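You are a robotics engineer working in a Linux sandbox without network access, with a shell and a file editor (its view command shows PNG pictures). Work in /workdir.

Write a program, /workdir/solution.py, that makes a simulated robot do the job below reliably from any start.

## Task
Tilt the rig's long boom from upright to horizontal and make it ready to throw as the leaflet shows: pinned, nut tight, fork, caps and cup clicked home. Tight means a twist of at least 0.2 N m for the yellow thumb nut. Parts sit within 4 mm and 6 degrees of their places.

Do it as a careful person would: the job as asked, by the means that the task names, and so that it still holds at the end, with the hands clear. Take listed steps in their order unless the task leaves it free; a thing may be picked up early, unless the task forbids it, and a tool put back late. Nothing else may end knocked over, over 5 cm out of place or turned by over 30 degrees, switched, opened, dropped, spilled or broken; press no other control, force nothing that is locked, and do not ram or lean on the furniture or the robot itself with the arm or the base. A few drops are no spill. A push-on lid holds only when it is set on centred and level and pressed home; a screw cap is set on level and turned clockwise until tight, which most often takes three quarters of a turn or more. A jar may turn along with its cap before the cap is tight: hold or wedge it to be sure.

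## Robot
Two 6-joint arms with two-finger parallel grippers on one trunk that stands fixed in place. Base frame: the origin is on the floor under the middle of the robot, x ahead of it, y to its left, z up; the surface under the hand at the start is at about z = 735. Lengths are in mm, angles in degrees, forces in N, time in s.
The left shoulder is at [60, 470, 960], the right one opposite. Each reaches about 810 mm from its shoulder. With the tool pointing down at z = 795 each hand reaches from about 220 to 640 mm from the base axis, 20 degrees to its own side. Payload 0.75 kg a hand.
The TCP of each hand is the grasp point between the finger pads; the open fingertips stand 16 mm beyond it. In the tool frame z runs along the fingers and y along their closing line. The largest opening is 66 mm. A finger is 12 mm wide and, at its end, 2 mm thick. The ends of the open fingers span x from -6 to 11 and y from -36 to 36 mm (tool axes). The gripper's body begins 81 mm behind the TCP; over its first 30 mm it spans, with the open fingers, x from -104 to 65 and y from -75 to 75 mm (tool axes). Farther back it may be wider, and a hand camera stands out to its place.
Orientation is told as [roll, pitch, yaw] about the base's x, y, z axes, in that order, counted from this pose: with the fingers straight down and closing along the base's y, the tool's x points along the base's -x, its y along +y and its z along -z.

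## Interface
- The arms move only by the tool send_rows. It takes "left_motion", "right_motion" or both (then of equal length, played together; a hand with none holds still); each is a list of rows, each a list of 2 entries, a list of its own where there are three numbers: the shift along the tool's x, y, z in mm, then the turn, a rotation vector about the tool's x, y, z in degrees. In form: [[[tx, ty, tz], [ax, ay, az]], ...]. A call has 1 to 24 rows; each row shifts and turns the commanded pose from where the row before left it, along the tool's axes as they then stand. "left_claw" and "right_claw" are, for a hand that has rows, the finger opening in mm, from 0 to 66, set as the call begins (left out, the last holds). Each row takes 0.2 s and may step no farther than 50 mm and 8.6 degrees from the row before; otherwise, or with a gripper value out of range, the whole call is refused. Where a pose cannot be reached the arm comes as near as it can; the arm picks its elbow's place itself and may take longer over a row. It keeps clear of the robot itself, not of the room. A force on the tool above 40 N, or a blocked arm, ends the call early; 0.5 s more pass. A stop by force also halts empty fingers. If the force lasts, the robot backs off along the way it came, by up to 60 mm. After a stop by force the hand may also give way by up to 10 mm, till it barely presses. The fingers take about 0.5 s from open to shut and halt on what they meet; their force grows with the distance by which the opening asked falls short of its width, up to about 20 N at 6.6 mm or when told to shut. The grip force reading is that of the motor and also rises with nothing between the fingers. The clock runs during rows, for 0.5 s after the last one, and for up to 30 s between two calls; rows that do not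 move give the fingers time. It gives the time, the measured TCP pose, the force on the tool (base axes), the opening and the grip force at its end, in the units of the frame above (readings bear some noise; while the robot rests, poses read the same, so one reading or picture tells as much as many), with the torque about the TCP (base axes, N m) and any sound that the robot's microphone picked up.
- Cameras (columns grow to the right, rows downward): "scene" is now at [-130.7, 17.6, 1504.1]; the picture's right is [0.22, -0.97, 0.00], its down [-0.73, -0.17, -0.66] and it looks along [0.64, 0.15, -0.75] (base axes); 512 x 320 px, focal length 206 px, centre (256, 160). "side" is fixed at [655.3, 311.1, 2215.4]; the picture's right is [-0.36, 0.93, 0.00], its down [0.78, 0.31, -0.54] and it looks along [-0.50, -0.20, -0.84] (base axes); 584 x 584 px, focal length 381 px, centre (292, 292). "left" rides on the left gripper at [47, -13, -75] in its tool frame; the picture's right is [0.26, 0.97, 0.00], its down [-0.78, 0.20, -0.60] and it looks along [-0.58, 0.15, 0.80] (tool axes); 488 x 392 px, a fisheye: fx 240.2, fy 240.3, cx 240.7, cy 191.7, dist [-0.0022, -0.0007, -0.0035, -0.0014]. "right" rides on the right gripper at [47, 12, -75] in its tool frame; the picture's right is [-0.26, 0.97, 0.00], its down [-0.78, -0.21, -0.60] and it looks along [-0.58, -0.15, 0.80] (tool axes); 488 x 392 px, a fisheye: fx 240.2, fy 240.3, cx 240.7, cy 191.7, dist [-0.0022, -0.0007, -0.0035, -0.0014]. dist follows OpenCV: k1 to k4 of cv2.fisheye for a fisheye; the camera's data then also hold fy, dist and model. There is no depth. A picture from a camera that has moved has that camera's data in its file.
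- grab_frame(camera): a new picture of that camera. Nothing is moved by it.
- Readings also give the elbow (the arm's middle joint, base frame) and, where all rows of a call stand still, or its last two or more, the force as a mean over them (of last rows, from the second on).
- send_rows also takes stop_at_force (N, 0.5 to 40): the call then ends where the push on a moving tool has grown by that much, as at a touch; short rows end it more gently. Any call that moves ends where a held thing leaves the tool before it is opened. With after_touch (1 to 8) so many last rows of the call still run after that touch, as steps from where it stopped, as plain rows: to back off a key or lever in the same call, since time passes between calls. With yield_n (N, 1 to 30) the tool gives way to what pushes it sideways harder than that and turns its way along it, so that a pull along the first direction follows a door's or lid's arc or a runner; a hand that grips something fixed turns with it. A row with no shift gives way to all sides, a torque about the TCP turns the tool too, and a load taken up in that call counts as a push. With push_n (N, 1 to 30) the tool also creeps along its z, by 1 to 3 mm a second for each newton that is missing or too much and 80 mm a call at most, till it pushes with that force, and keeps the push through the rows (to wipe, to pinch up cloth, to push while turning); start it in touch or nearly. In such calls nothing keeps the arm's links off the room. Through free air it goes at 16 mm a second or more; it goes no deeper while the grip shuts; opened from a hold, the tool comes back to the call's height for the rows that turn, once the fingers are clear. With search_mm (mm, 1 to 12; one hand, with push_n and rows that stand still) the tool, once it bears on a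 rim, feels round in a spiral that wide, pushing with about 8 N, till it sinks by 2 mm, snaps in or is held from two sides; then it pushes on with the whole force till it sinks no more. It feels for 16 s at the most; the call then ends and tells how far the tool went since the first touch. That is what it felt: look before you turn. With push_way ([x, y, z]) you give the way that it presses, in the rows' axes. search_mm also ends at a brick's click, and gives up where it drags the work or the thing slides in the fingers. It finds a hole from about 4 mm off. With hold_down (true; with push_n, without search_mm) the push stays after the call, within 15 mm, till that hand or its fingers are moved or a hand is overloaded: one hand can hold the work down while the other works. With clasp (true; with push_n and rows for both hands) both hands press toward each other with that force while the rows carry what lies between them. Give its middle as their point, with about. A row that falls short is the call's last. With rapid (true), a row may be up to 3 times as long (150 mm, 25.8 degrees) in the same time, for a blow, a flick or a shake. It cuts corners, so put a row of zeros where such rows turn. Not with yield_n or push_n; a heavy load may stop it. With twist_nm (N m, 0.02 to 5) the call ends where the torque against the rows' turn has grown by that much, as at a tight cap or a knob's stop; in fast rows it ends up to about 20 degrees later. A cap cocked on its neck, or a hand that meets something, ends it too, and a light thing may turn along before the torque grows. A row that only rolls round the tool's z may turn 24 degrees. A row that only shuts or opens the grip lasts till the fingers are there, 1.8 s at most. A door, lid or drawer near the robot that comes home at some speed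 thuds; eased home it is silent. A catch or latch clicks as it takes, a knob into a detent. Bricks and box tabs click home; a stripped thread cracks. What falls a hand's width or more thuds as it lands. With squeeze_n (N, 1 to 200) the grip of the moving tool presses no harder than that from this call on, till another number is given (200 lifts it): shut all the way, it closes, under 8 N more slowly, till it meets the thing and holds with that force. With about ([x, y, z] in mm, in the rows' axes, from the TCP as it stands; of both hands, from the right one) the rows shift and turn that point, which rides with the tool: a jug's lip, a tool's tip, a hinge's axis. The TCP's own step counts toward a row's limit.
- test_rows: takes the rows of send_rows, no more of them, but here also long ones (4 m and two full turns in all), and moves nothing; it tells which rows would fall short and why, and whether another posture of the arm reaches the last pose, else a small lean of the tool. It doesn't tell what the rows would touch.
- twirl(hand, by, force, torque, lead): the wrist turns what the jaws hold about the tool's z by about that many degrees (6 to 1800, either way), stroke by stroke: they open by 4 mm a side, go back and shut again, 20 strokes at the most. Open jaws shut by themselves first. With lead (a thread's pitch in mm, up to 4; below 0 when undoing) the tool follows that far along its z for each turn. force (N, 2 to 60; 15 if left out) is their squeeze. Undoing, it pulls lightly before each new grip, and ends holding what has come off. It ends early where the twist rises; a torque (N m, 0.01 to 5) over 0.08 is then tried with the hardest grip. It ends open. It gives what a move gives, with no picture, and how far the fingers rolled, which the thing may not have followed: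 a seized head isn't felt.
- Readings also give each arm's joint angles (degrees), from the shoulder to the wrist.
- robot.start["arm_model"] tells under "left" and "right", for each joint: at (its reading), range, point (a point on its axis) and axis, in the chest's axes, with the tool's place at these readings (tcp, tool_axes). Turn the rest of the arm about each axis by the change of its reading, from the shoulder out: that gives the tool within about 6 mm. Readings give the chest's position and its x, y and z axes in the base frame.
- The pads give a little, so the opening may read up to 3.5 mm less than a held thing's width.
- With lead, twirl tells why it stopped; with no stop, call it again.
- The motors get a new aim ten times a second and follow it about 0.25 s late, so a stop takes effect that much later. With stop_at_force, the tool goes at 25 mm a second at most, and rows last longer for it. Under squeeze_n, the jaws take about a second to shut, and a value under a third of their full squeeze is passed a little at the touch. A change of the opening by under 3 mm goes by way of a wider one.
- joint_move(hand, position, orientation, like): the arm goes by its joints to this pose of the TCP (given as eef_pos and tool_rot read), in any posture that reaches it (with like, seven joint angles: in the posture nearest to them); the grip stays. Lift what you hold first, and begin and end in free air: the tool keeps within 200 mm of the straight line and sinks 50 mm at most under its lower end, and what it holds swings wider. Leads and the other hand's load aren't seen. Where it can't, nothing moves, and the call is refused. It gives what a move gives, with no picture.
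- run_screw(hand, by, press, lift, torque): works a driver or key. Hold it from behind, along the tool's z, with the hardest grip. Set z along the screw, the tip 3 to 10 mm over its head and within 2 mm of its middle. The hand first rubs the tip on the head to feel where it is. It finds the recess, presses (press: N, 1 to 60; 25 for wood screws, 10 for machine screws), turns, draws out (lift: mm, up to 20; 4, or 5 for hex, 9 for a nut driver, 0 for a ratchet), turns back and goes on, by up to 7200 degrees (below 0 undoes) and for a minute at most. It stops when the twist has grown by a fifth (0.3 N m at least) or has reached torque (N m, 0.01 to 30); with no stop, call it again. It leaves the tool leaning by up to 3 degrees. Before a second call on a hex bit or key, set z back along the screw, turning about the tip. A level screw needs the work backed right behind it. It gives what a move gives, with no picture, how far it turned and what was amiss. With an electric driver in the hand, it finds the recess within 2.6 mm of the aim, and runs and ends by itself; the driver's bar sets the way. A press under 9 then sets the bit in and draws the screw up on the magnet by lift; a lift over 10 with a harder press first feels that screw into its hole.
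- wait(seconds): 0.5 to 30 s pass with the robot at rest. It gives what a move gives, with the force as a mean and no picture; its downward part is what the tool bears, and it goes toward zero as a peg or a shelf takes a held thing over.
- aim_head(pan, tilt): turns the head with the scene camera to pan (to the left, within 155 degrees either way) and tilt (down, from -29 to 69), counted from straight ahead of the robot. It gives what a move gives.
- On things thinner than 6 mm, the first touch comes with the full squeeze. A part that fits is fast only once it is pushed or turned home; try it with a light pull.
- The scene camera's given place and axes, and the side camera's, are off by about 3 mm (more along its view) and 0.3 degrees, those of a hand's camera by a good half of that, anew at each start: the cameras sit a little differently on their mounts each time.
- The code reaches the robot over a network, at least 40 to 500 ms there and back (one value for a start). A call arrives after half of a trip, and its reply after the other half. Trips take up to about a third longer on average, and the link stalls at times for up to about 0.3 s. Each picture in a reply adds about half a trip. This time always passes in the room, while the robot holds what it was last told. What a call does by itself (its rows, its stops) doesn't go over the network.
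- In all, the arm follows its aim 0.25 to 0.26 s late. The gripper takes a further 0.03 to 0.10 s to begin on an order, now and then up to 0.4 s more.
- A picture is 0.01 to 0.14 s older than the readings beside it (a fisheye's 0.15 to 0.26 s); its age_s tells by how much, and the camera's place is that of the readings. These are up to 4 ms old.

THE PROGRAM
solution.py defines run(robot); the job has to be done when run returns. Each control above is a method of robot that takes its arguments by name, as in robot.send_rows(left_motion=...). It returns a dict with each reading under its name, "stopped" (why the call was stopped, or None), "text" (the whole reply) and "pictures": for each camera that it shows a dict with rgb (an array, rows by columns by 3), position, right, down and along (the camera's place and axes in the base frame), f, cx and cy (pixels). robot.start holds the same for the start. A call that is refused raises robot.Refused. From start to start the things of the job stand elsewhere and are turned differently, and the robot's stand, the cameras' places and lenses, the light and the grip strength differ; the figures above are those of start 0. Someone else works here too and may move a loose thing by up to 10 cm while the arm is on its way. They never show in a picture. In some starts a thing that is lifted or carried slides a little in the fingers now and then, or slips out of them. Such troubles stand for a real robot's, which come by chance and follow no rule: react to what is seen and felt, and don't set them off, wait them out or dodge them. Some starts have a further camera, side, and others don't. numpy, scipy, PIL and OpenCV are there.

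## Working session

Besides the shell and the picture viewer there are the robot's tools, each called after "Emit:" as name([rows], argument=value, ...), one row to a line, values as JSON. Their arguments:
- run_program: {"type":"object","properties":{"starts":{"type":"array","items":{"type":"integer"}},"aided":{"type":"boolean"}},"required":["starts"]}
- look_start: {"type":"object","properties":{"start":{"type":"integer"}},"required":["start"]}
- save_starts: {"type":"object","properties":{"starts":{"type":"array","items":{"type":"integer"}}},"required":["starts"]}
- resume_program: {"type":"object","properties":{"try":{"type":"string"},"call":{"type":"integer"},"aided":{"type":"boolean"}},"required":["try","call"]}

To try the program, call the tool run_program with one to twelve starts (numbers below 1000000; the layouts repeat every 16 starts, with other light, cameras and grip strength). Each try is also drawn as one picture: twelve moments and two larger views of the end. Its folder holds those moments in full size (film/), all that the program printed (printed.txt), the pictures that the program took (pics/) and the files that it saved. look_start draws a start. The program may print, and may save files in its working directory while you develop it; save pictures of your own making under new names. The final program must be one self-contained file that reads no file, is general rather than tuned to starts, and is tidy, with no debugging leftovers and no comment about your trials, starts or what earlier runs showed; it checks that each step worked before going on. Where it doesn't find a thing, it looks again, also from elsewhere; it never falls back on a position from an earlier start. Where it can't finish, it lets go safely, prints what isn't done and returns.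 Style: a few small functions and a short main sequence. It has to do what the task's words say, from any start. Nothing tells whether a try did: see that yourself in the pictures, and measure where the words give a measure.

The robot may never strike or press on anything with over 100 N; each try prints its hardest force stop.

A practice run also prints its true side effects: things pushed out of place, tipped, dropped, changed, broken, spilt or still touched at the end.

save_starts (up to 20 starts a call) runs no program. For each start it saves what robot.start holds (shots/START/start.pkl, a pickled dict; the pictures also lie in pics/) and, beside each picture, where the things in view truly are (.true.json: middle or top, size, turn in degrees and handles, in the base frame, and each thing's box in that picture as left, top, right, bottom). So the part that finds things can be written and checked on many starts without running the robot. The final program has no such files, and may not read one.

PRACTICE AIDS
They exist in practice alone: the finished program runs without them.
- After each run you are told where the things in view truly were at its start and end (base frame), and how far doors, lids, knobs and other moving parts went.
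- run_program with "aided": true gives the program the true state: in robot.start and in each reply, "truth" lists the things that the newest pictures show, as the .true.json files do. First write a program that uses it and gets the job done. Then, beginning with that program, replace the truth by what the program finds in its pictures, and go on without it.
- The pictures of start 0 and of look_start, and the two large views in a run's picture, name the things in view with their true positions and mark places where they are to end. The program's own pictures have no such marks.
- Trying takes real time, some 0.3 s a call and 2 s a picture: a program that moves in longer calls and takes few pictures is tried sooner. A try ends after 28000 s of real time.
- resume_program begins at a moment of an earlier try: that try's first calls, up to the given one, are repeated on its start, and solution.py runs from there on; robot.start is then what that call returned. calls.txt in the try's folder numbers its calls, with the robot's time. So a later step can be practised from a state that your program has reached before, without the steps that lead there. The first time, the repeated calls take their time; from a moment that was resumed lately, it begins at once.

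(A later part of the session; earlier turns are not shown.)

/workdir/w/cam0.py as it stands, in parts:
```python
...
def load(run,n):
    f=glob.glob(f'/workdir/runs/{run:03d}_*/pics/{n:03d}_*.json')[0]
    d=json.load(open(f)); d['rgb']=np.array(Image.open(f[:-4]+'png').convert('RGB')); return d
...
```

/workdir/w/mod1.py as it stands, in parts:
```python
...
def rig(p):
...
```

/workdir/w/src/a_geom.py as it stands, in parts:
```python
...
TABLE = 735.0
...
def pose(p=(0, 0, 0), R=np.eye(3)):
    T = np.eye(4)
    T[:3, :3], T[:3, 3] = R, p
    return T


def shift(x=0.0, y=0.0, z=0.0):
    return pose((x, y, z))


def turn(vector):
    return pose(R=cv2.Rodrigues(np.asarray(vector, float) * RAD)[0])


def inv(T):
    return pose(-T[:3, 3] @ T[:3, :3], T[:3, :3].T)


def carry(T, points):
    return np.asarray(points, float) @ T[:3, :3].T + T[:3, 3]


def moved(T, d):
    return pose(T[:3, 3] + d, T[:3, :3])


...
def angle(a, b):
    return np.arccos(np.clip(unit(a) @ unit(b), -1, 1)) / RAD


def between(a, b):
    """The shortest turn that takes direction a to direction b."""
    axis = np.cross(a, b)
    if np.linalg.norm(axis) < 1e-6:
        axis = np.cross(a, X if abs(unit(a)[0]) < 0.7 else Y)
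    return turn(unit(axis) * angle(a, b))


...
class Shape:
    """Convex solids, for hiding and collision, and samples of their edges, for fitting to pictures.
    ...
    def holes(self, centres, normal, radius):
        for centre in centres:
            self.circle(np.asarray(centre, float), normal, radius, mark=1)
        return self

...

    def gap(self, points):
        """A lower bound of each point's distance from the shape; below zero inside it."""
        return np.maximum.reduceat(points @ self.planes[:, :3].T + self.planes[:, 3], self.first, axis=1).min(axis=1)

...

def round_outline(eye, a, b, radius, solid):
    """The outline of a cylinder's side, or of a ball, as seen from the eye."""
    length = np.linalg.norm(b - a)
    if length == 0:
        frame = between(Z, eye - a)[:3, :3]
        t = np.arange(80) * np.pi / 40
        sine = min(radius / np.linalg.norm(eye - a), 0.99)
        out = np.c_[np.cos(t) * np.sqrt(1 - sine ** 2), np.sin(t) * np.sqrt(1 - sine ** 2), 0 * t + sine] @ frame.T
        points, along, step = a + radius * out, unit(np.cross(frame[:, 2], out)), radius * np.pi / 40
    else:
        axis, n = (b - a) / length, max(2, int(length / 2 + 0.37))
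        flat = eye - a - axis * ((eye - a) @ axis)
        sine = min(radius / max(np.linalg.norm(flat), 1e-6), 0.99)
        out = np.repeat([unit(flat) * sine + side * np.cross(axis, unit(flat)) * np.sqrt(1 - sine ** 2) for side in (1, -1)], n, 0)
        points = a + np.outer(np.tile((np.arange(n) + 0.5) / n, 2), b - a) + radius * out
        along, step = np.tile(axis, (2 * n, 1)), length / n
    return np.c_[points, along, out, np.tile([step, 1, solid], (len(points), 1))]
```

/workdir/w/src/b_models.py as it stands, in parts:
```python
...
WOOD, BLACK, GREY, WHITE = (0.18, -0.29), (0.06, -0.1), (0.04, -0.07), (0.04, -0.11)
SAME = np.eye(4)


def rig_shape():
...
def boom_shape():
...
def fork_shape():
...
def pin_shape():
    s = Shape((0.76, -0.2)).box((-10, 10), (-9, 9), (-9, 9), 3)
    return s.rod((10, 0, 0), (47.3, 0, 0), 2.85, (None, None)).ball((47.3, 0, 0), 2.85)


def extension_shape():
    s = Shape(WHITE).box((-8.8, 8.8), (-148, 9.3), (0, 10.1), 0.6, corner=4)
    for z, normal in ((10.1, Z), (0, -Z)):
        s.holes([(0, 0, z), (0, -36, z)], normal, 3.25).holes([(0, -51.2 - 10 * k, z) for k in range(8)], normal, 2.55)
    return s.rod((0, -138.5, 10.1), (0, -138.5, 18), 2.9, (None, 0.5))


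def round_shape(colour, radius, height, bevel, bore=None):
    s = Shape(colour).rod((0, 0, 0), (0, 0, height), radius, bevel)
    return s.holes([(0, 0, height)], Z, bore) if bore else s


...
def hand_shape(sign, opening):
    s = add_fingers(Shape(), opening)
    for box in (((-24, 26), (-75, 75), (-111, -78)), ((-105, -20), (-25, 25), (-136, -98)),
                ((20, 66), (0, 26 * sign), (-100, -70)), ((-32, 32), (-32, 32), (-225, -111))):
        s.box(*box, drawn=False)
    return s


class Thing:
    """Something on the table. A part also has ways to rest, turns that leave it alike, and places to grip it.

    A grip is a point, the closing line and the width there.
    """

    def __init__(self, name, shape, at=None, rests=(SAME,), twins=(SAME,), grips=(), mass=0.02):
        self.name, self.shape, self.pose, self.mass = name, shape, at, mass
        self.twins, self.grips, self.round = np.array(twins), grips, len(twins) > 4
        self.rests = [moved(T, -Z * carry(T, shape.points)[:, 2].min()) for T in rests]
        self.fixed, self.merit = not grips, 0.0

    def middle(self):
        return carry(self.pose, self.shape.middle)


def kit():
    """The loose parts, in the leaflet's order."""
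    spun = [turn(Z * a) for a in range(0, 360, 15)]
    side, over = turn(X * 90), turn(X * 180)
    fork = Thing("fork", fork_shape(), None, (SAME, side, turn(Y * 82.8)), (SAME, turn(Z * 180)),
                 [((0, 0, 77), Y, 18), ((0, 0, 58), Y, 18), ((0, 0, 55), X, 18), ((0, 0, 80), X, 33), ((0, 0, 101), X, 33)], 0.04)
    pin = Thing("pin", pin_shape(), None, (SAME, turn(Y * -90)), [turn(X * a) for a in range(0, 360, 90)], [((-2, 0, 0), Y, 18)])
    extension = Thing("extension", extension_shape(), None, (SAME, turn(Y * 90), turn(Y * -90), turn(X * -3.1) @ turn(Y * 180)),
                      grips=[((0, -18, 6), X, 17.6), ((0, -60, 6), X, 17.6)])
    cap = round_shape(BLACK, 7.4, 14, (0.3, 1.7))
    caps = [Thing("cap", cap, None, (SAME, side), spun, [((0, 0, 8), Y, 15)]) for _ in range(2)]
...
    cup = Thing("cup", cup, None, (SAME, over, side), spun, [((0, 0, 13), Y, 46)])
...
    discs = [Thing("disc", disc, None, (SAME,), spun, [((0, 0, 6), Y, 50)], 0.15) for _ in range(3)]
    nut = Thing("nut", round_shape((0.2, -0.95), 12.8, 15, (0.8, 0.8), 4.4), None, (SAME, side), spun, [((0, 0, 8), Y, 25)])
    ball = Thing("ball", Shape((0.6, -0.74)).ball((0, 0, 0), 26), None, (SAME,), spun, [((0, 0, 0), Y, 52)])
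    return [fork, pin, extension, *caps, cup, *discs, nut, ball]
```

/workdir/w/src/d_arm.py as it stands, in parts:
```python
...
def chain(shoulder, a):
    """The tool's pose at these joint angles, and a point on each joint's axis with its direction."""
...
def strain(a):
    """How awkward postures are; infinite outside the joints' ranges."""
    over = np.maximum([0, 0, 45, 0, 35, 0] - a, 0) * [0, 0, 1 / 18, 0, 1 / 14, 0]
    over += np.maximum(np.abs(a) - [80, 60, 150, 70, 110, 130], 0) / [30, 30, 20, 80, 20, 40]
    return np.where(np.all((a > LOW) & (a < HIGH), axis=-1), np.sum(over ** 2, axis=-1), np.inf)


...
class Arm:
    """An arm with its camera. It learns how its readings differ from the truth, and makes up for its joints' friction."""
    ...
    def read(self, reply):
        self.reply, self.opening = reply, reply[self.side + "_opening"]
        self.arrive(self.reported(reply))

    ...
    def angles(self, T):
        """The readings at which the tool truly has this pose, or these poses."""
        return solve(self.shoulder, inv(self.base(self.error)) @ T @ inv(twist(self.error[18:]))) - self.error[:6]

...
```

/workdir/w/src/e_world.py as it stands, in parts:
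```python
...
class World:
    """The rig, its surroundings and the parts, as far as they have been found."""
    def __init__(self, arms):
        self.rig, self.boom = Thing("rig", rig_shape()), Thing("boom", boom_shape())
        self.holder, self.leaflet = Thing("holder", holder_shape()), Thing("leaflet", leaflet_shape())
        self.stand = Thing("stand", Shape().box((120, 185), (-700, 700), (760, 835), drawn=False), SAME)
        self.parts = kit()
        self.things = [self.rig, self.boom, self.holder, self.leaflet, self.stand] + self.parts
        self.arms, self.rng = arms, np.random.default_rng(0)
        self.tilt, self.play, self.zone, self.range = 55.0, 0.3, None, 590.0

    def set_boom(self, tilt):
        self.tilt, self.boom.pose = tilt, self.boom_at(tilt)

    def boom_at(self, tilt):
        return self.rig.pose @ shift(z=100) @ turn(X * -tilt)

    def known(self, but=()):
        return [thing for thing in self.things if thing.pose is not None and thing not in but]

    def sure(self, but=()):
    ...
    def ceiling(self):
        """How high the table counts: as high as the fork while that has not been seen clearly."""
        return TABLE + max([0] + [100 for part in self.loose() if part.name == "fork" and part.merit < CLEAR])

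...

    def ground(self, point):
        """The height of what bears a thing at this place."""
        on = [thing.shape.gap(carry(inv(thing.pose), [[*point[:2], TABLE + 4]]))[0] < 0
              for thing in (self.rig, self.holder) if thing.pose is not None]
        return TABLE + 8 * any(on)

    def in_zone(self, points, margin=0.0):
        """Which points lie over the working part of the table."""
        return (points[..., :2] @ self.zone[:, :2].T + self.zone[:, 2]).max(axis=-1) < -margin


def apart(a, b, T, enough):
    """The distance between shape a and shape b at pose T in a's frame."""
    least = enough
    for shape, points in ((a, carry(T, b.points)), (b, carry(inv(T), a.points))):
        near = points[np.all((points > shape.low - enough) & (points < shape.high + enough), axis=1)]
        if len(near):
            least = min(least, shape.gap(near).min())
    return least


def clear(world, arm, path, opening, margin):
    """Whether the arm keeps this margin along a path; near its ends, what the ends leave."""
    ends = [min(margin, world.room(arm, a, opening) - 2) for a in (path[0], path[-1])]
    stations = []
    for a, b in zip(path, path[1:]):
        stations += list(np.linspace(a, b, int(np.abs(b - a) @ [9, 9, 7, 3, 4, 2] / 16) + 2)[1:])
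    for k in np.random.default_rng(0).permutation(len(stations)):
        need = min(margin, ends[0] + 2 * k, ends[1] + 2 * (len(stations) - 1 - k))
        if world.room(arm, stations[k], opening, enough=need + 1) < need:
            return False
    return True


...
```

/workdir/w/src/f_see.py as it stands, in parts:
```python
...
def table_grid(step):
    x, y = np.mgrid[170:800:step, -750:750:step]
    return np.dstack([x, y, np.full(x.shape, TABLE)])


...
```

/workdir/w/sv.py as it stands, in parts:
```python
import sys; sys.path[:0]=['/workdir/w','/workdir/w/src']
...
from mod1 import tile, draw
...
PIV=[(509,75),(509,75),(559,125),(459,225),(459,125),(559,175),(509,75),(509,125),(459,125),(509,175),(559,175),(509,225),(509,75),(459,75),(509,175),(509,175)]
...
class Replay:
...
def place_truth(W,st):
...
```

```bash
cd /workdir/w; python - <<'E'
p='src/b_models.py'; s=open(p).read()
i=s.index("class Thing:")
s=s[:i]+'''class Thing:
    """Something on the table. A part also has ways to rest, turns that leave it alike, and places to grip it.

    A grip is a point, the closing line, the width there and a cost. The nose is the point that enters its seat first.
    """

    def __init__(self, name, shape, rests=(SAME,), twins=(SAME,), grips=(), mass=0.02, nose=(0, 0, 0)):
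        self.name, self.shape, self.mass, self.nose = name, shape, mass, np.array(nose, float)
        self.twins, self.grips, self.round = np.array(twins), grips, len(twins) > 4
        self.rests = [moved(T, -Z * carry(T, shape.points)[:, 2].min()) for T in rests]
        self.pose, self.fixed, self.merit = None, shape.colour is None, 0.0

    def middle(self):
        return carry(self.pose, self.shape.middle)

    @functools.cached_property
    def holds(self):
        """Every way to hold it: the tool's poses in its frame, the widths and the costs."""
        found = []
        for (point, line, width, cost), a, (depth, shallow) in itertools.product(
                self.grips, range(0, 360, 15), ((11, 0), (7, 0.1), (4.5, 0.3), (3, 0.9))):
            T = pose(point) @ between(Y, line) @ turn(Y * a) @ shift(-PAD, 0, depth - 16)
            if min(apart(hand_shape(sign, round(width) + 4), self.shape, inv(T), 2) for sign in (-1, 1)) > 0.5:
                found.append((T, width, cost + shallow))
        return [np.array(column) for column in zip(*found)]


def boom():
    return Thing("boom", boom_shape(), grips=[((0, -y, 0), g * line, width, (170 - y) / 200) for y in (60, 130, 166) for g in (-1, 1)
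                                              for line, width in ((X, 16), (Z, 11.8))])


def kit():
    """The loose parts, in the leaflet's order."""
    spun = [turn(Z * a) for a in range(0, 360, 15)]
    side, over = turn(X * 90), turn(X * 180)
    fork = Thing("fork", fork_shape(), (SAME, side, turn(Y * 82.8)), (SAME, turn(Z * 180)), [
        ((0, 0, 77), Y, 18, 0), ((0, 0, 55), Y, 18, 0), ((0, 0, 52), X, 18, 0), ((0, 0, 80), X, 33, 0.1), ((0, 0, 101), X, 33, 0.5)], 0.04)
    pin = Thing("pin", pin_shape(), (SAME, turn(Y * -90)), [turn(X * a) for a in range(0, 360, 90)], [((-1, 0, 0), Y, 18, 0)], nose=(50, 0, 0))
    extension = Thing("extension", extension_shape(), (SAME, turn(Y * 90), turn(Y * -90), turn(X * -3.1) @ turn(Y * 180)), nose=(0, -18, 0),
                      grips=[((0, y, 6), g * X, 17.6, cost) for y, cost in ((-18, 0.3), (-45, 0), (-70, 0.3)) for g in (-1, 1)])
    cap = round_shape(BLACK, 7.4, 14, (0.3, 1.7))
    caps = [Thing("cap", cap, (SAME, side), spun, [((0, 0, 8), Y, 15, 0)]) for _ in range(2)]
    cup = round_shape((0.46, 0.16), 23, 24, (0.5, 0.5), 20).holes([(0, 0, 9.8)], Z, 3.35)
    cup = Thing("cup", cup, (SAME, over, side), spun, [((0, 0, 14), Y, 46, 0)])
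    disc = round_shape(GREY, 25, 11.9, (0.7, 0.7), 4.75)
    discs = [Thing("disc", disc, (SAME,), spun, [((0, 0, 7), Y, 50, 0)], 0.15) for _ in range(3)]
    nut = Thing("nut", round_shape((0.2, -0.95), 12.8, 15, (0.8, 0.8), 4.4), (SAME, side), spun, [((0, 0, 9), Y, 25, 0)])
    ball = Thing("ball", Shape((0.6, -0.74)).ball((0, 0, 0), 26), (SAME,), spun, [((0, 0, 0), Y, 52, 0)])
    return [fork, pin, extension, *caps, cup, *discs, nut, ball]
'''
s=s.replace("SAME = np.eye(4)\n","SAME = np.eye(4)\nPAD = 4.2  # the middle of the finger pads, along the tool's x\n")
open(p,'w').write(s)
p='src/e_world.py'; s=open(p).read()
i,j=s.index("def apart("),s.index("def clear(")
ap=s[i:j]; s=s[:i]+s[j:]
s=s.replace('Thing("boom", boom_shape())','boom()').replace('drawn=False), SAME)\n','drawn=False))\n        self.stand.pose = SAME\n')
s=s.replace('''        self.tilt, self.boom.pose = tilt, self.boom_at(tilt)
''','''        for part in self.parts[2:]:
            if part.fixed:
                part.pose = self.boom_at(tilt) @ inv(self.boom.pose) @ part.pose
        self.tilt, self.boom.pose = tilt, self.boom_at(tilt)
''')
s=s.replace('''    def known(self, but=()):
        return [thing for thing in self.things if thing.pose is not None and thing not in but]
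''','''    def seat(self, part):
        """A part's pose on the rig, the way it goes in, and how far it goes from first touch to home."""
        fork, _, extension, _, _, cup = self.parts[:6]
        k = sum(other.fixed for other in self.parts if other.name == part.name and other is not part)
        host, place, length = {
            "fork": (self.rig, (0, -100, 11), 11), "pin": (fork, (-26.4, 0, 100.4), 40), "extension": (self.boom, (0, -148, 5.9), 18.4),
            "cap": (self.boom, (0, -148 - 36 * k, 16), 8.3), "cup": (extension, (0, -138.5, 10.1), 7.9), "ball": (cup, (0, 0, 40.6), 10),
            "disc": (self.boom, (0, 65, 9 + 11.9 * k), 48.2 - 11.9 * k), "nut": (self.boom, (0, 65, 44.7), 12.5)}[part.name]
        return host.pose @ pose(place), host.pose[:3, :3] @ (X if part.name == "pin" else -Z), length

    def known(self, but=()):
        held = [arm.held for arm in self.arms]
        return [thing for thing in self.things if thing.pose is not None and thing not in but and thing not in held]
''')
open(p,'w').write(s)
p='src/a_geom.py'; s=open(p).read()
s=s.replace("def round_outline(",ap+"def round_outline("); open(p,'w').write(s)
E
cat > src/g_plan.py <<'E'
from f_see import *


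# ---------------------------------------------------------------- choosing how to hold a part

def gape(width):
    """The opening with which the fingers come to a part."""
    return min(width + 20, 66)


class Site:
    """The postures in which an arm can hold a part at a pose, by hold and twin, and what each costs.

    The part leaves or comes by the shift out; the open hand goes along its fingers.
    """

    def __init__(self, world, arm, part, T, out=Z * 30, spare=20):
        self.world, self.arm, self.part, self.out = world, arm, part, out
        self.openings = np.minimum(part.holds[1] + spare, 66)
        self.tools = T @ part.twins @ part.holds[0][:, None]
        self.postures = arm.angles(self.tools)
        corners = hand_shape(arm.sign, round(self.openings.max())).points
        low = (self.tools[..., 2, :3] @ corners[ConvexHull(corners).vertices].T).min(axis=-1) + self.tools[..., 2, 3]
        self.costs = np.where(low > TABLE + 1.2, strain(self.postures), np.inf)
        self.checked = np.zeros(self.costs.shape, bool)

    def confirm(self, hold):
        """Whether the cheapest posture for this hold has been checked for room already; if not, it is now."""
        k = hold, self.costs[hold].argmin()
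        if self.checked[k]:
            return True
        T, cost = self.tools[k], 0.0
        for tool, wanted in ((T, 7), (moved(T, self.out), 7), (T @ shift(z=-20), 7), (T @ shift(z=-45), 12)):
            a = self.arm.angles(tool)
            room = self.world.room(self.arm, a, self.openings[hold], [self.part], 13, table=False) if np.isfinite(strain(a)) else -1
            cost = max(cost, (max(wanted - room, 0) / 4) ** 2 + 0.3 * strain(a)) if room > 0.8 else np.inf
            if cost == np.inf:
                break
        self.costs[k] += cost
        self.checked[k] = True
        return False

    def tool(self, hold):
        return self.tools[hold, self.costs[hold].argmin()]


def common_hold(part, start, goal, worst=12.0, extra=0.0):
    """The cheapest hold that serves at both sites, and its cost."""
    while True:
        costs = part.holds[2] + extra + start.costs.min(axis=1) + goal.costs.min(axis=1)
        hold = costs.argmin()
        if costs[hold] > worst:
            return None, np.inf
        if start.confirm(hold) and goal.confirm(hold):
            return hold, costs[hold]


def seat_site(world, arm, part):
    seat, way, length = world.seat(part)
    return Site(world, arm, part, seat, -way * (length + 15), 10)


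def leanings(part):
    """The cost of holding a part aslant; the nut is to be turned by the wrist."""
    upright = -part.holds[0][:, 2, 2]
    return {"nut": 200, "disc": 3, "cap": 2, "cup": 1.5, "extension": 1}.get(part.name, 0) * (1 - upright)


def direct(world, part, T, goals, worst=12.0):
    """The best way to take a part from pose T to one of these sites: cost, arm, hold, the site of the pick and the goal."""
    plans = []
    for goal in goals:
        start = Site(world, goal.arm, part, T)
        hold, cost = common_hold(part, start, goal, worst, leanings(part))
        plans.append((cost, goal.arm, hold, start, goal))
        worst = min(worst, cost)
    return min(plans, key=lambda plan: plan[0])


def bare_spots(world, part):
    """Poses on bare table, in front of the rig and clear of everything, at which a part might be set down."""
    points = table_grid(15).reshape(-1, 3)
    local = carry(inv(world.rig.pose), points)
    points = points[world.in_zone(points, 55) & (local[:, 0] < -80) & (local[:, 1] > -450) & (np.abs(points[:, 1]) < 330)]
    for point in world.rng.permutation(points):
        rest = part.rests[0 if world.rng.random() < 0.7 else world.rng.integers(len(part.rests))]
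        T = turn(Z * world.rng.uniform(0, 360)) @ rest
        T = moved(T, point - carry(T, part.shape.middle) * [1, 1, 0])
        if world.in_zone(carry(T, part.shape.points), 25).all() and world.gap(part.shape, T, [part], 35, table=False) >= 30:
            yield T


def relay(world, part, seats):
    """The best way to set a part down where a hand can take it on to its seat: the cost in all, the plan and the pose."""
    starts, best = [Site(world, arm, part, part.pose) for arm in world.arms], (np.inf, None, None)
    for T in itertools.islice(bare_spots(world, part), 30):
        for start in starts:
            goal = Site(world, start.arm, part, T, spare=12)
            hold, cost = common_hold(part, start, goal, min(best[0], 12))
            if hold is not None:
                onward = min(direct(world, part, T, seats, min(best[0] - cost, 12))[0], 20) if seats else 0
                if cost + onward + (T[2, 2] < 0.9) < best[0]:
                    best = cost + onward + (T[2, 2] < 0.9), (cost, start.arm, hold, start, goal), T
    return best
E
python - <<'E'
p='/workdir/w/src/e_world.py'; s=open(p).read()
i,j=s.index("    def gap(self"),s.index("    def ground(")
s=s[:i]+'''    def gap(self, shape, T, but=(), enough=25.0, table=True):
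        """How far a shape at pose T is from the table and the things on it."""
        least, middle = min(enough, (shape.points @ T[2, :3]).min() + T[2, 3] - TABLE if table else enough), carry(T, shape.middle)
        for thing in self.known(but):
            if np.linalg.norm(thing.middle() - middle) < shape.size + thing.shape.size + least:
                least = min(least, apart(shape, thing.shape, inv(T) @ thing.pose, max(least, 0)))
        return least

    def room(self, arm, a, opening, but=(), enough=25.0, table=True):
        """How far the arm at this posture, with what it holds, is from everything else."""
        T, joints, hand = arm.tool(a), chain(arm.shoulder, a)[1], hand_shape(arm.sign, round(opening))
        least = self.gap(hand, T, but, enough, False)
        if table:
            least = min(least, (hand.points @ T[2, :3]).min() + T[2, 3] - self.ceiling())
        if arm.held and arm.held not in but:
            least = self.gap(arm.held.shape, T @ arm.in_hand, but, least, table)
        fore = np.linspace(joints[2], joints[3], 10)
        tall = [thing.shape.gap(carry(inv(thing.pose), fore)).min() - 38 for thing in self.known(but) if thing.shape.size > 100]
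        return min([least] + tall)

'''+s[j:]
open(p,'w').write(s)
E
sed -i 's/from f_see import \*/from g_plan import */' sv.py
cat >> sv.py <<'E'
def sim_world(s):
    "a world from the truth, for planning"
    R=Replay([(0,0,pickle.load(open(f'/workdir/shots/{s}/start.pkl','rb')))]); W=World([Arm(R,x) for x in ('left','right')])
    W.rig.pose=shift(*PIV[s],TABLE); W.set_boom(55); W.holder.pose=W.rig.pose@shift(-105,-378,0)
    LF={0:(657,68,-4),1:(660,-166,8),2:(725,134,-13),3:(586,190,4),4:(612,-74,13),5:(700,-20,14),6:(630,12,10),7:(689,-1,5),10:(695,140,-12),11:(610,187,-10)}
    x,y,a=LF.get(s,(PIV[s][0]+130,PIV[s][1]-60,0)); W.leaflet.pose=shift(x,y,TABLE)@turn(Z*a)
    W.zone=ConvexHull([(PIV[s][0]-265,PIV[s][1]+300),(900,PIV[s][1]+300),(900,-750),(PIV[s][0]-265,-750)]).equations
    place_truth(W,s)
    if s==10: p=W.parts[0]; c=p.middle(); p.pose=turn(Z*-97)@p.rests[1]; p.pose=moved(p.pose,np.r_[(c-p.middle())[:2],TABLE])
    for a in W.arms: a.a=a.home
    return W
E
cat > /tmp/b.py <<'E'
from sv import *
for s in range(16):
    W=sim_world(s); o=''; t=time.time()
    for p in W.parts:
        if p.name=='pin':
            c=direct(W,W.boom,W.boom.pose,[Site(W,a,W.boom,W.boom_at(0),Z*0,14) for a in W.arms]); o+=' BOOM%s%.1f'%(c[1].side[0].upper(),c[0]); W.set_boom(0)
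        if p.pose is not None:
            seats=[seat_site(W,a,p) for a in W.arms]; c=direct(W,p,p.pose,seats)
            o+=' %s%s%.1f'%(p.name[:2],c[1].side[0].upper(),c[0])
            if c[2] is not None: o+='/%d'%angle(c[4].tool(c[2])[:3,2],-Z)
            if c[0]>4: r=relay(W,p,seats); o+='(%.1f)'%r[0]
        p.pose=W.seat(p)[0]; p.fixed=True
    print(s,'%.0fs'%(time.time()-t),o,flush=True)
E
python - < /tmp/b.py
```

```text
0 10s  foR0.1/44 BOOMR0.7 piR0.6/14 exR0.4/0 caL2.6/45 caL3.4/45 cuR0.0/0 diLinf(inf) diL0.6/0 diL0.6/0 nuL7.3/0(1.0) baR0.0/45
1 10s  foR0.0/44 BOOMR0.5 piR0.6/14 exR0.4/0 caR1.2/15 caR1.1/0 cuLinf(0.0) diL0.3/0 diL0.6/0 diL0.6/0 nuL0.8/0 baR0.0/14
2 7s  foR0.8/59 BOOMR0.7 piL0.7/45 exR2.7/14 caR1.8/30 cuR0.5/30 diL0.4/14 diL0.6/0 diL0.6/0 nuL0.8/0 baR0.0/29
3 16s  foR0.2/60 BOOML0.1 piL0.2/0 exR3.1/14 caL2.6/29 caLinf(inf) cuR0.0/0 diL0.3/0 diL0.7/14 diL0.7/14 nuL2.3/0 baL0.0/44
4 9s  foR0.0/44 BOOML0.3 piR0.9/14 exR0.4/0 caL1.3/30 caR1.3/14 cuR0.1/15 diL0.3/0 diL0.6/0 diL0.7/14 nuL0.7/0 baR0.0/29
5 11s  foLinf(0.0) BOOML0.6 piL0.9/29 exLinf(20.3) caL1.8/30 caR2.5/29 cuR0.1/15 diL0.3/0 diL0.6/0 diL0.6/0 nuLinf(1.0) baR0.0/45
6 13s  foL2.1/59 BOOMR0.5 piLinf(0.9) exR0.4/0 caR1.2/14 caL3.4/45 cuR0.1/0 diL0.3/0 diL0.6/0 diL0.6/0 nuL0.7/0 baLinf(inf)
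7 7s  foR0.0/60 BOOMR0.6 piL0.7/15 exR1.9/0 caL1.8/30 caR1.2/14 cuR0.0/0 diL0.4/14 diL0.6/0 diL0.7/0 nuL0.7/0 baR0.0/45
8 8s  foR0.1/44 BOOML0.3 piR0.6/29 exR0.4/0 caL1.3/30 caLinf(inf) cuR0.1/14 diL0.4/14 diL0.6/0 diL0.6/0 nuL0.7/0 baR0.0/30
9 7s  foR0.1/59 BOOML0.2 piR1.9/90 exR2.0/14 caL3.0/15 caR1.3/30 cuR0.2/29 diL0.3/0 diL0.6/0 diL0.6/0 nuL1.4/0 baR0.0/29
10 9s  foLinf(1.0) BOOML0.6 piL0.6/14 exLinf(20.3) caLinf(inf) caL3.9/45 cuR0.1/15 diL0.3/0 diL0.6/0 diL0.7/14 nuL0.7/0 baR0.0/45
11 18s  foLinf(0.1) BOOML0.0 piL0.2/0 exLinf(22.6) caL1.2/15 caL1.4/30 cuL0.4/45 diL0.3/0 diL0.7/14 diL0.7/14 nuL8.0/14(1.0) baL0.0/45
12 6s  foR0.0/44 BOOMR0.5 piLinf(inf) exR0.4/0 caL2.6/45 caR1.3/29 cuR0.2/30 diL0.3/0 diL0.6/0 diL0.6/0 nuL0.7/0 baR0.0/60
13 18s  foR0.1/44 BOOMR0.4 piR0.4/0 exLinf(inf) caL1.9/30 caR1.2/15 cuR0.0/0 diL0.3/0 diL0.6/0 diL0.6/0 nuL11.0/14(1.0) baR0.2/45
14 14s  foL2.5/59 BOOML0.2 piR1.9/90 exR1.4/14 caL1.3/30 cuR0.1/15 diLinf(inf) diL0.6/0 diL0.6/0 nuL0.7/0 baLinf(inf)
15 9s  foR0.1/59 BOOML0.2 piR1.9/90 exR2.1/14 caL1.3/30 caR1.3/30 cuR0.1/14 diL0.3/0 diL0.7/14 diL0.6/0 nuL0.7/0 baL0.1/60
```

```bash
cd /workdir/w; cat > /tmp/b.py <<'E'
from sv import *
for s in (5,11,13):
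    W=sim_world(s)
    for p in W.parts[:2]: p.pose=W.seat(p)[0]; p.fixed=True
    W.set_boom(0); p=W.parts[2]
    for a in W.arms:
        g=seat_site(W,a,p); st=Site(W,a,p,p.pose); c0=g.costs.copy()
        for h in range(len(g.costs)):
            if np.isfinite(g.costs[h,0]): g.confirm(h)
            if np.isfinite(st.costs[h,0]): st.confirm(h)
        f=lambda S,h:'%d/%d/%.1f'%(carry(p.holds[0][h],(PAD,0,11))[1],np.arctan2(p.holds[0][h][1,2],-p.holds[0][h][2,2])/RAD,S.costs[h,0])+'+-'[int(p.holds[0][h][0,1]<0)]
        print(s,a.side,np.isfinite(c0).sum(),'seat',[f(g,h) for h in np.argsort(g.costs[:,0])[:40:3] if np.isfinite(g.costs[h,0])],'\n   pick',[f(st,h) for h in np.argsort(st.costs[:,0])[:60:6] if np.isfinite(st.costs[h,0])])
E
python - < /tmp/b.py | tr -d "',"
```

```text
5 left 34 seat [-16/-45/0.4+ -22/-45/0.6+ -16/-44/1.9-] 
   pick [-17/-15/0.0+]
5 right 48 seat [-71/45/0.0- -65/45/0.0- -68/60/0.0- -70/59/0.0+ -68/44/0.0+ -65/44/0.0+ -68/74/0.1- -68/75/0.1+ -39/59/0.1+ -46/44/0.1+ -40/44/0.1+ -45/45/0.2- -68/90/0.3- -69/30/0.8+] 
   pick [-17/-15/0.0- -45/0/0.0- -45/15/0.0+ -70/15/0.0+]
11 left 139 seat [-69/-30/0.0- -73/-30/0.0- -71/-29/0.0+ -18/-15/0.1- -17/-45/0.1+ -44/-29/0.1+ -19/-29/0.1+ -71/-45/0.1+ -16/-45/0.1+ -17/-30/0.1- -22/-45/0.1+ -48/-29/0.1+ -17/-30/0.1- -68/-45/0.1+] 
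   pick []
11 right 62 seat [-70/45/0.0- -71/45/0.0- -68/44/0.0+ -68/60/0.0- -64/59/0.0+ -71/59/0.0+ -43/59/0.1+ -43/45/0.1- -67/30/0.1+ -45/44/0.1+ -71/74/0.1- -71/75/0.1+ -64/75/0.1+ -19/44/0.2+] 
   pick [-17/-15/0.1-]
13 left 67 seat [-17/-45/0.1+ -22/-45/0.1+ -46/-44/0.8- -19/-44/1.5- -22/-44/1.8-] 
   pick []
13 right 158 seat [-70/29/0.0- -69/15/0.0- -70/0/0.0- -70/0/0.0- -69/-15/0.0- -71/45/0.0- -67/29/0.0- -65/44/0.0+ -69/30/0.0+ -70/15/0.0+ -70/0/0.0+ -70/0/0.0+ -69/-15/0.0+ -71/-15/0.0+] 
   pick []
```

```bash
cd /workdir; ls; ls w w/src; wc -l w/src/*.py; cat solution.py; cat w/src/a_geom.py
```

```text
pics
runs
shots
solution.py
start0
w
w:
P_rig.pkl
__pycache__
base0.py
bundle.py
cam0.py
dev.py
err.pkl
hook.py
k1.py
kin0.py
mod1.py
mod2.py
mont.py
ov.py
src
sv.py
t.py
v.py

w/src:
__pycache__
a_geom.py
b_models.py
c_vision.py
d_arm.py
e_world.py
f_see.py
g_plan.py
  234 w/src/a_geom.py
  165 w/src/b_models.py
  278 w/src/c_vision.py
  227 w/src/d_arm.py
  127 w/src/e_world.py
  285 w/src/f_see.py
  104 w/src/g_plan.py
 1420 total
import sys; sys.path[:0]=['/workdir/w','/workdir/w/src']
from hook import *
import f_see as S
from sv import true_parts
def looked(r,dt,c,world,arm,parts=()):
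    s=int(os.getcwd().split('start')[-1]); tp=true_parts(s,world)
    say('look',arm.side,overlay(world,arm),'%.1fs'%dt,arm.a.round(),' '.join('%s%s %.2f:%.0f'%(p.name[:3],'*'*(p in r),p.merit,min([np.linalg.norm(p.middle()-q) for n,q,y in tp if n==p.name])) for p in world.loose() if p.pose is not None))
wrap('look',looked)
wrap('locate',lambda r,dt,c,world,arm: say(' locate %.0f %.1fs'%(r,dt),S.untwist(S.inv(c)@arm.view.pose).round(1),'tilt %.2f'%world.tilt),lambda world,arm:arm.view.pose.copy())
wrap('vantage',lambda r,dt,*a: say(' vantage %.2f %.1fs'%(r[1],dt)))
def run(robot):
    robot=Log(robot)
    try: world=S.begin(robot)
    finally: robot.save()
"""Ready the throwing boom: fork, boom, pin, extension, caps, cup, discs, nut and ball.

Lengths are in mm and angles in degrees. A pose is a 4 x 4 matrix.
"""
import copy
import functools
import itertools

import cv2
import numpy as np
from scipy.linalg import block_diag
from scipy.spatial import ConvexHull
from scipy.spatial.transform import Rotation

X, Y, Z = np.eye(3)
RAD = np.pi / 180
TABLE = 735.0


# ---------------------------------------------------------------- poses

def unit(v):
    v = np.asarray(v, float)
    return v / np.maximum(np.linalg.norm(v, axis=-1, keepdims=True), 1e-9)


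def pose(p=(0, 0, 0), R=np.eye(3)):
    T = np.eye(4)
    T[:3, :3], T[:3, 3] = R, p
    return T


def shift(x=0.0, y=0.0, z=0.0):
    return pose((x, y, z))


def turn(vector):
    return pose(R=cv2.Rodrigues(np.asarray(vector, float) * RAD)[0])


def inv(T):
    return pose(-T[:3, 3] @ T[:3, :3], T[:3, :3].T)


def carry(T, points):
    return np.asarray(points, float) @ T[:3, :3].T + T[:3, 3]


def moved(T, d):
    return pose(T[:3, 3] + d, T[:3, :3])


def twist(x):
    """The pose of a shift and a rotation vector."""
    return pose(x[:3], turn(x[3:6])[:3, :3])


def untwist(T):
    return np.r_[T[:3, 3], Rotation.from_matrix(T[:3, :3]).as_rotvec(degrees=True)]


def angle(a, b):
    return np.arccos(np.clip(unit(a) @ unit(b), -1, 1)) / RAD


def between(a, b):
    """The shortest turn that takes direction a to direction b."""
    axis = np.cross(a, b)
    if np.linalg.norm(axis) < 1e-6:
        axis = np.cross(a, X if abs(unit(a)[0]) < 0.7 else Y)
    return turn(unit(axis) * angle(a, b))


def slope(f, x, h=1e-3):
    f0 = f(x)
    return np.array([(f(x + d) - f0) / h for d in h * np.eye(len(x))]).T


# ---------------------------------------------------------------- shapes

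class Shape:
    """Convex solids, for hiding and collision, and samples of their edges, for fitting to pictures.

    An edge sample is a point, its direction, the normals of the two faces that meet there, the
    rounding, its solid and a mark (1 where it is the rim of a dark hole).
    """

    def __init__(self, colour=None):
        self.colour, self.planes, self.first, self.clouds = colour, np.zeros((0, 4)), [], []
        self.edges, self.rounds, self.points = np.zeros((0, 16)), [], np.zeros((0, 3))

    def hull(self, corners):
        corners = np.asarray(corners, float)
        hull = ConvexHull(corners)
        self.first.append(len(self.planes))
        self.planes = np.vstack([self.planes, np.unique(hull.equations.round(5), axis=0)])
        pairs = {tuple(sorted(p)) for s in hull.simplices for p in itertools.combinations(s, 2)}
        along = np.vstack([np.linspace(corners[a], corners[b], 2 + int(np.linalg.norm(corners[a] - corners[b]) / 6))
                           for a, b in sorted(pairs)])
        spaced = along[np.unique(along // 6, axis=0, return_index=True)[1]]
        self.clouds.append(np.vstack([corners[hull.vertices], spaced]))
        self.points = np.vstack(self.clouds)
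        self.low, self.high = self.points.min(axis=0), self.points.max(axis=0)
        self.middle = (self.low + self.high) / 2
        self.size = np.linalg.norm(self.points - self.middle, axis=1).max()
        return self

    def edge(self, points, along, one, other, bevel, step, mark=0):
        rows = np.zeros((len(points), 16))
        rows[:, 0:3], rows[:, 3:6], rows[:, 6:9], rows[:, 9:12] = points, along, one, other
        rows[:, 12:] = bevel, len(self.first) - 1, mark, step
        self.edges = np.vstack([self.edges, rows])

    def line(self, a, b, one, other, bevel=0.0, mark=0):
        a, b = np.asarray(a, float), np.asarray(b, float)
        length = np.linalg.norm(b - a)
        n = max(2, int(length / 2 + 0.37))
        self.edge(a + np.outer((np.arange(n) + 0.5) / n, b - a), unit(b - a), one, other, bevel, length / n, mark)
        return self

    def box(self, xs, ys, zs, bevel=0.0, T=np.eye(4), drawn=True, corner=1.0):
        span = np.sort(np.array([xs, ys, zs], float))
        self.hull(carry(T, list(itertools.product(*span))))
        for k, a, b in itertools.product(range(3) if drawn else (), (0, 1), (0, 1)):
            i, j = (k + 1) % 3, (k + 2) % 3
            ends = np.zeros((2, 3))
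            ends[:, k] = span[k] + np.array([1, -1]) * min(bevel + corner, 0.4 * np.ptp(span[k]))
            ends[:, i], ends[:, j] = span[i, a] + bevel * (1 - 2 * a), span[j, b] + bevel * (1 - 2 * b)
            self.line(*carry(T, ends), T[:3, i] * (2 * a - 1), T[:3, j] * (2 * b - 1), bevel)
        return self

    def circle(self, centre, normal, radius, bevel=0.0, mark=0):
        frame = between(Z, normal)[:3, :3]
        n = max(10, int(radius * 3 + 0.37))
        a = 2 * np.pi * np.arange(n) / n
        out = np.c_[np.cos(a), np.sin(a), 0 * a] @ frame.T
        self.edge(centre + out * (radius - bevel) - frame[:, 2] * bevel, np.cross(frame[:, 2], out), frame[:, 2],
                  -out if mark else out, bevel, 2 * np.pi * radius / n, mark)
        return self

    def holes(self, centres, normal, radius):
        for centre in centres:
            self.circle(np.asarray(centre, float), normal, radius, mark=1)
        return self

    def rod(self, a, b, radius, bevel=(0.0, 0.0), drawn=True):
        """A cylinder from a to b; a bevel of None leaves that end's rim undrawn."""
        a, b = np.asarray(a, float), np.asarray(b, float)
        t = np.arange(16) * np.pi / 8
        ring = radius * np.c_[np.cos(t), np.sin(t), 0 * t] @ between(Z, b - a)[:3, :3].T
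        self.hull(np.vstack([a + ring, b + ring]))
        if drawn:
            axis = unit(b - a)
            for end, normal, rounding in ((a, -axis, bevel[0]), (b, axis, bevel[1])):
                if rounding is not None:
                    self.circle(end, normal, radius, rounding)
            self.rounds.append((a + axis * (bevel[0] or 0), b - axis * (bevel[1] or 0), radius, len(self.first) - 1))
        return self

    def ball(self, centre, radius):
        centre = np.asarray(centre, float)
        self.hull(centre + radius * unit([p for p in itertools.product((-1, 0, 1), repeat=3) if any(p)]))
        self.rounds.append((centre, centre, radius, len(self.first) - 1))
        return self

    def inner(self):
        """Some points spread through the shape, well within its outline."""
        points = np.random.default_rng(0).uniform(self.low, self.high, (3000, 3))
        points = points[self.gap(points) < -1.2]
        chosen = [np.linalg.norm(points - self.middle, axis=1).argmin()]
        for _ in range(47):
            chosen.append(np.linalg.norm(points[:, None] - points[chosen], axis=2).min(axis=1).argmax())
        return points[chosen]

    def gap(self, points):
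        """A lower bound of each point's distance from the shape; below zero inside it."""
        return np.maximum.reduceat(points @ self.planes[:, :3].T + self.planes[:, 3], self.first, axis=1).min(axis=1)

    def hides(self, eye, points, grow=0.0, own=None):
        """Which of the points the shape hides from the eye."""
        start = self.planes[:, :3] @ eye + self.planes[:, 3] - grow
        rate = (points - eye) @ self.planes[:, :3].T
        t = -start / np.where(np.abs(rate) < 1e-9, 1e-9, rate)
        enter = np.maximum.reduceat(np.where(rate < 0, t, 0), self.first, axis=1)
        leave = np.minimum.reduceat(np.where(rate >= 0, t, 1), self.first, axis=1)
        hit = (enter < leave) & (enter < 1)
        if own is not None:
            hit[np.arange(len(points)), own] = False
        return hit.any(axis=1)

    def facing(self, eye):
        """Every edge as seen from the eye: points, directions, outward sides, lengths, kinds and solids.

        The kind is 0 for a crease, 1 for an outline, 2 for a hole's rim and -1 for one turned away.
        """
        e = self.edges
        view = unit(eye - e[:, 0:3])
        a, b = np.sum(view * e[:, 6:9], 1), np.sum(view * e[:, 9:12], 1)
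        kind = np.where(e[:, 14] > 0, np.where(a > 0.22, 2, -1), np.where(a * b < 0, 1, np.where(np.minimum(a, b) > 0.15, 0, -1)))
        out = np.where((kind == 1)[:, None], unit(np.abs(b)[:, None] * e[:, 6:9] + np.abs(a)[:, None] * e[:, 9:12]),
                       unit(e[:, 6:9] + e[:, 9:12]))
        rows = [np.c_[e[:, 0:3] + out * e[:, 12:13], e[:, 3:6], np.where(e[:, 14:15] > 0, -e[:, 9:12], out), e[:, 15], kind, e[:, 13]]]
        rows += [round_outline(eye, *one) for one in self.rounds]
        return np.vstack(rows)


def apart(a, b, T, enough):
    """The distance between shape a and shape b at pose T in a's frame."""
    least = enough
    for shape, points in ((a, carry(T, b.points)), (b, carry(inv(T), a.points))):
        near = points[np.all((points > shape.low - enough) & (points < shape.high + enough), axis=1)]
        if len(near):
            least = min(least, shape.gap(near).min())
    return least


def round_outline(eye, a, b, radius, solid):
    """The outline of a cylinder's side, or of a ball, as seen from the eye."""
    length = np.linalg.norm(b - a)
    if length == 0:
        frame = between(Z, eye - a)[:3, :3]
        t = np.arange(80) * np.pi / 40
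        sine = min(radius / np.linalg.norm(eye - a), 0.99)
        out = np.c_[np.cos(t) * np.sqrt(1 - sine ** 2), np.sin(t) * np.sqrt(1 - sine ** 2), 0 * t + sine] @ frame.T
        points, along, step = a + radius * out, unit(np.cross(frame[:, 2], out)), radius * np.pi / 40
    else:
        axis, n = (b - a) / length, max(2, int(length / 2 + 0.37))
        flat = eye - a - axis * ((eye - a) @ axis)
        sine = min(radius / max(np.linalg.norm(flat), 1e-6), 0.99)
        out = np.repeat([unit(flat) * sine + side * np.cross(axis, unit(flat)) * np.sqrt(1 - sine ** 2) for side in (1, -1)], n, 0)
        points = a + np.outer(np.tile((np.arange(n) + 0.5) / n, 2), b - a) + radius * out
        along, step = np.tile(axis, (2 * n, 1)), length / n
    return np.c_[points, along, out, np.tile([step, 1, solid], (len(points), 1))]
```

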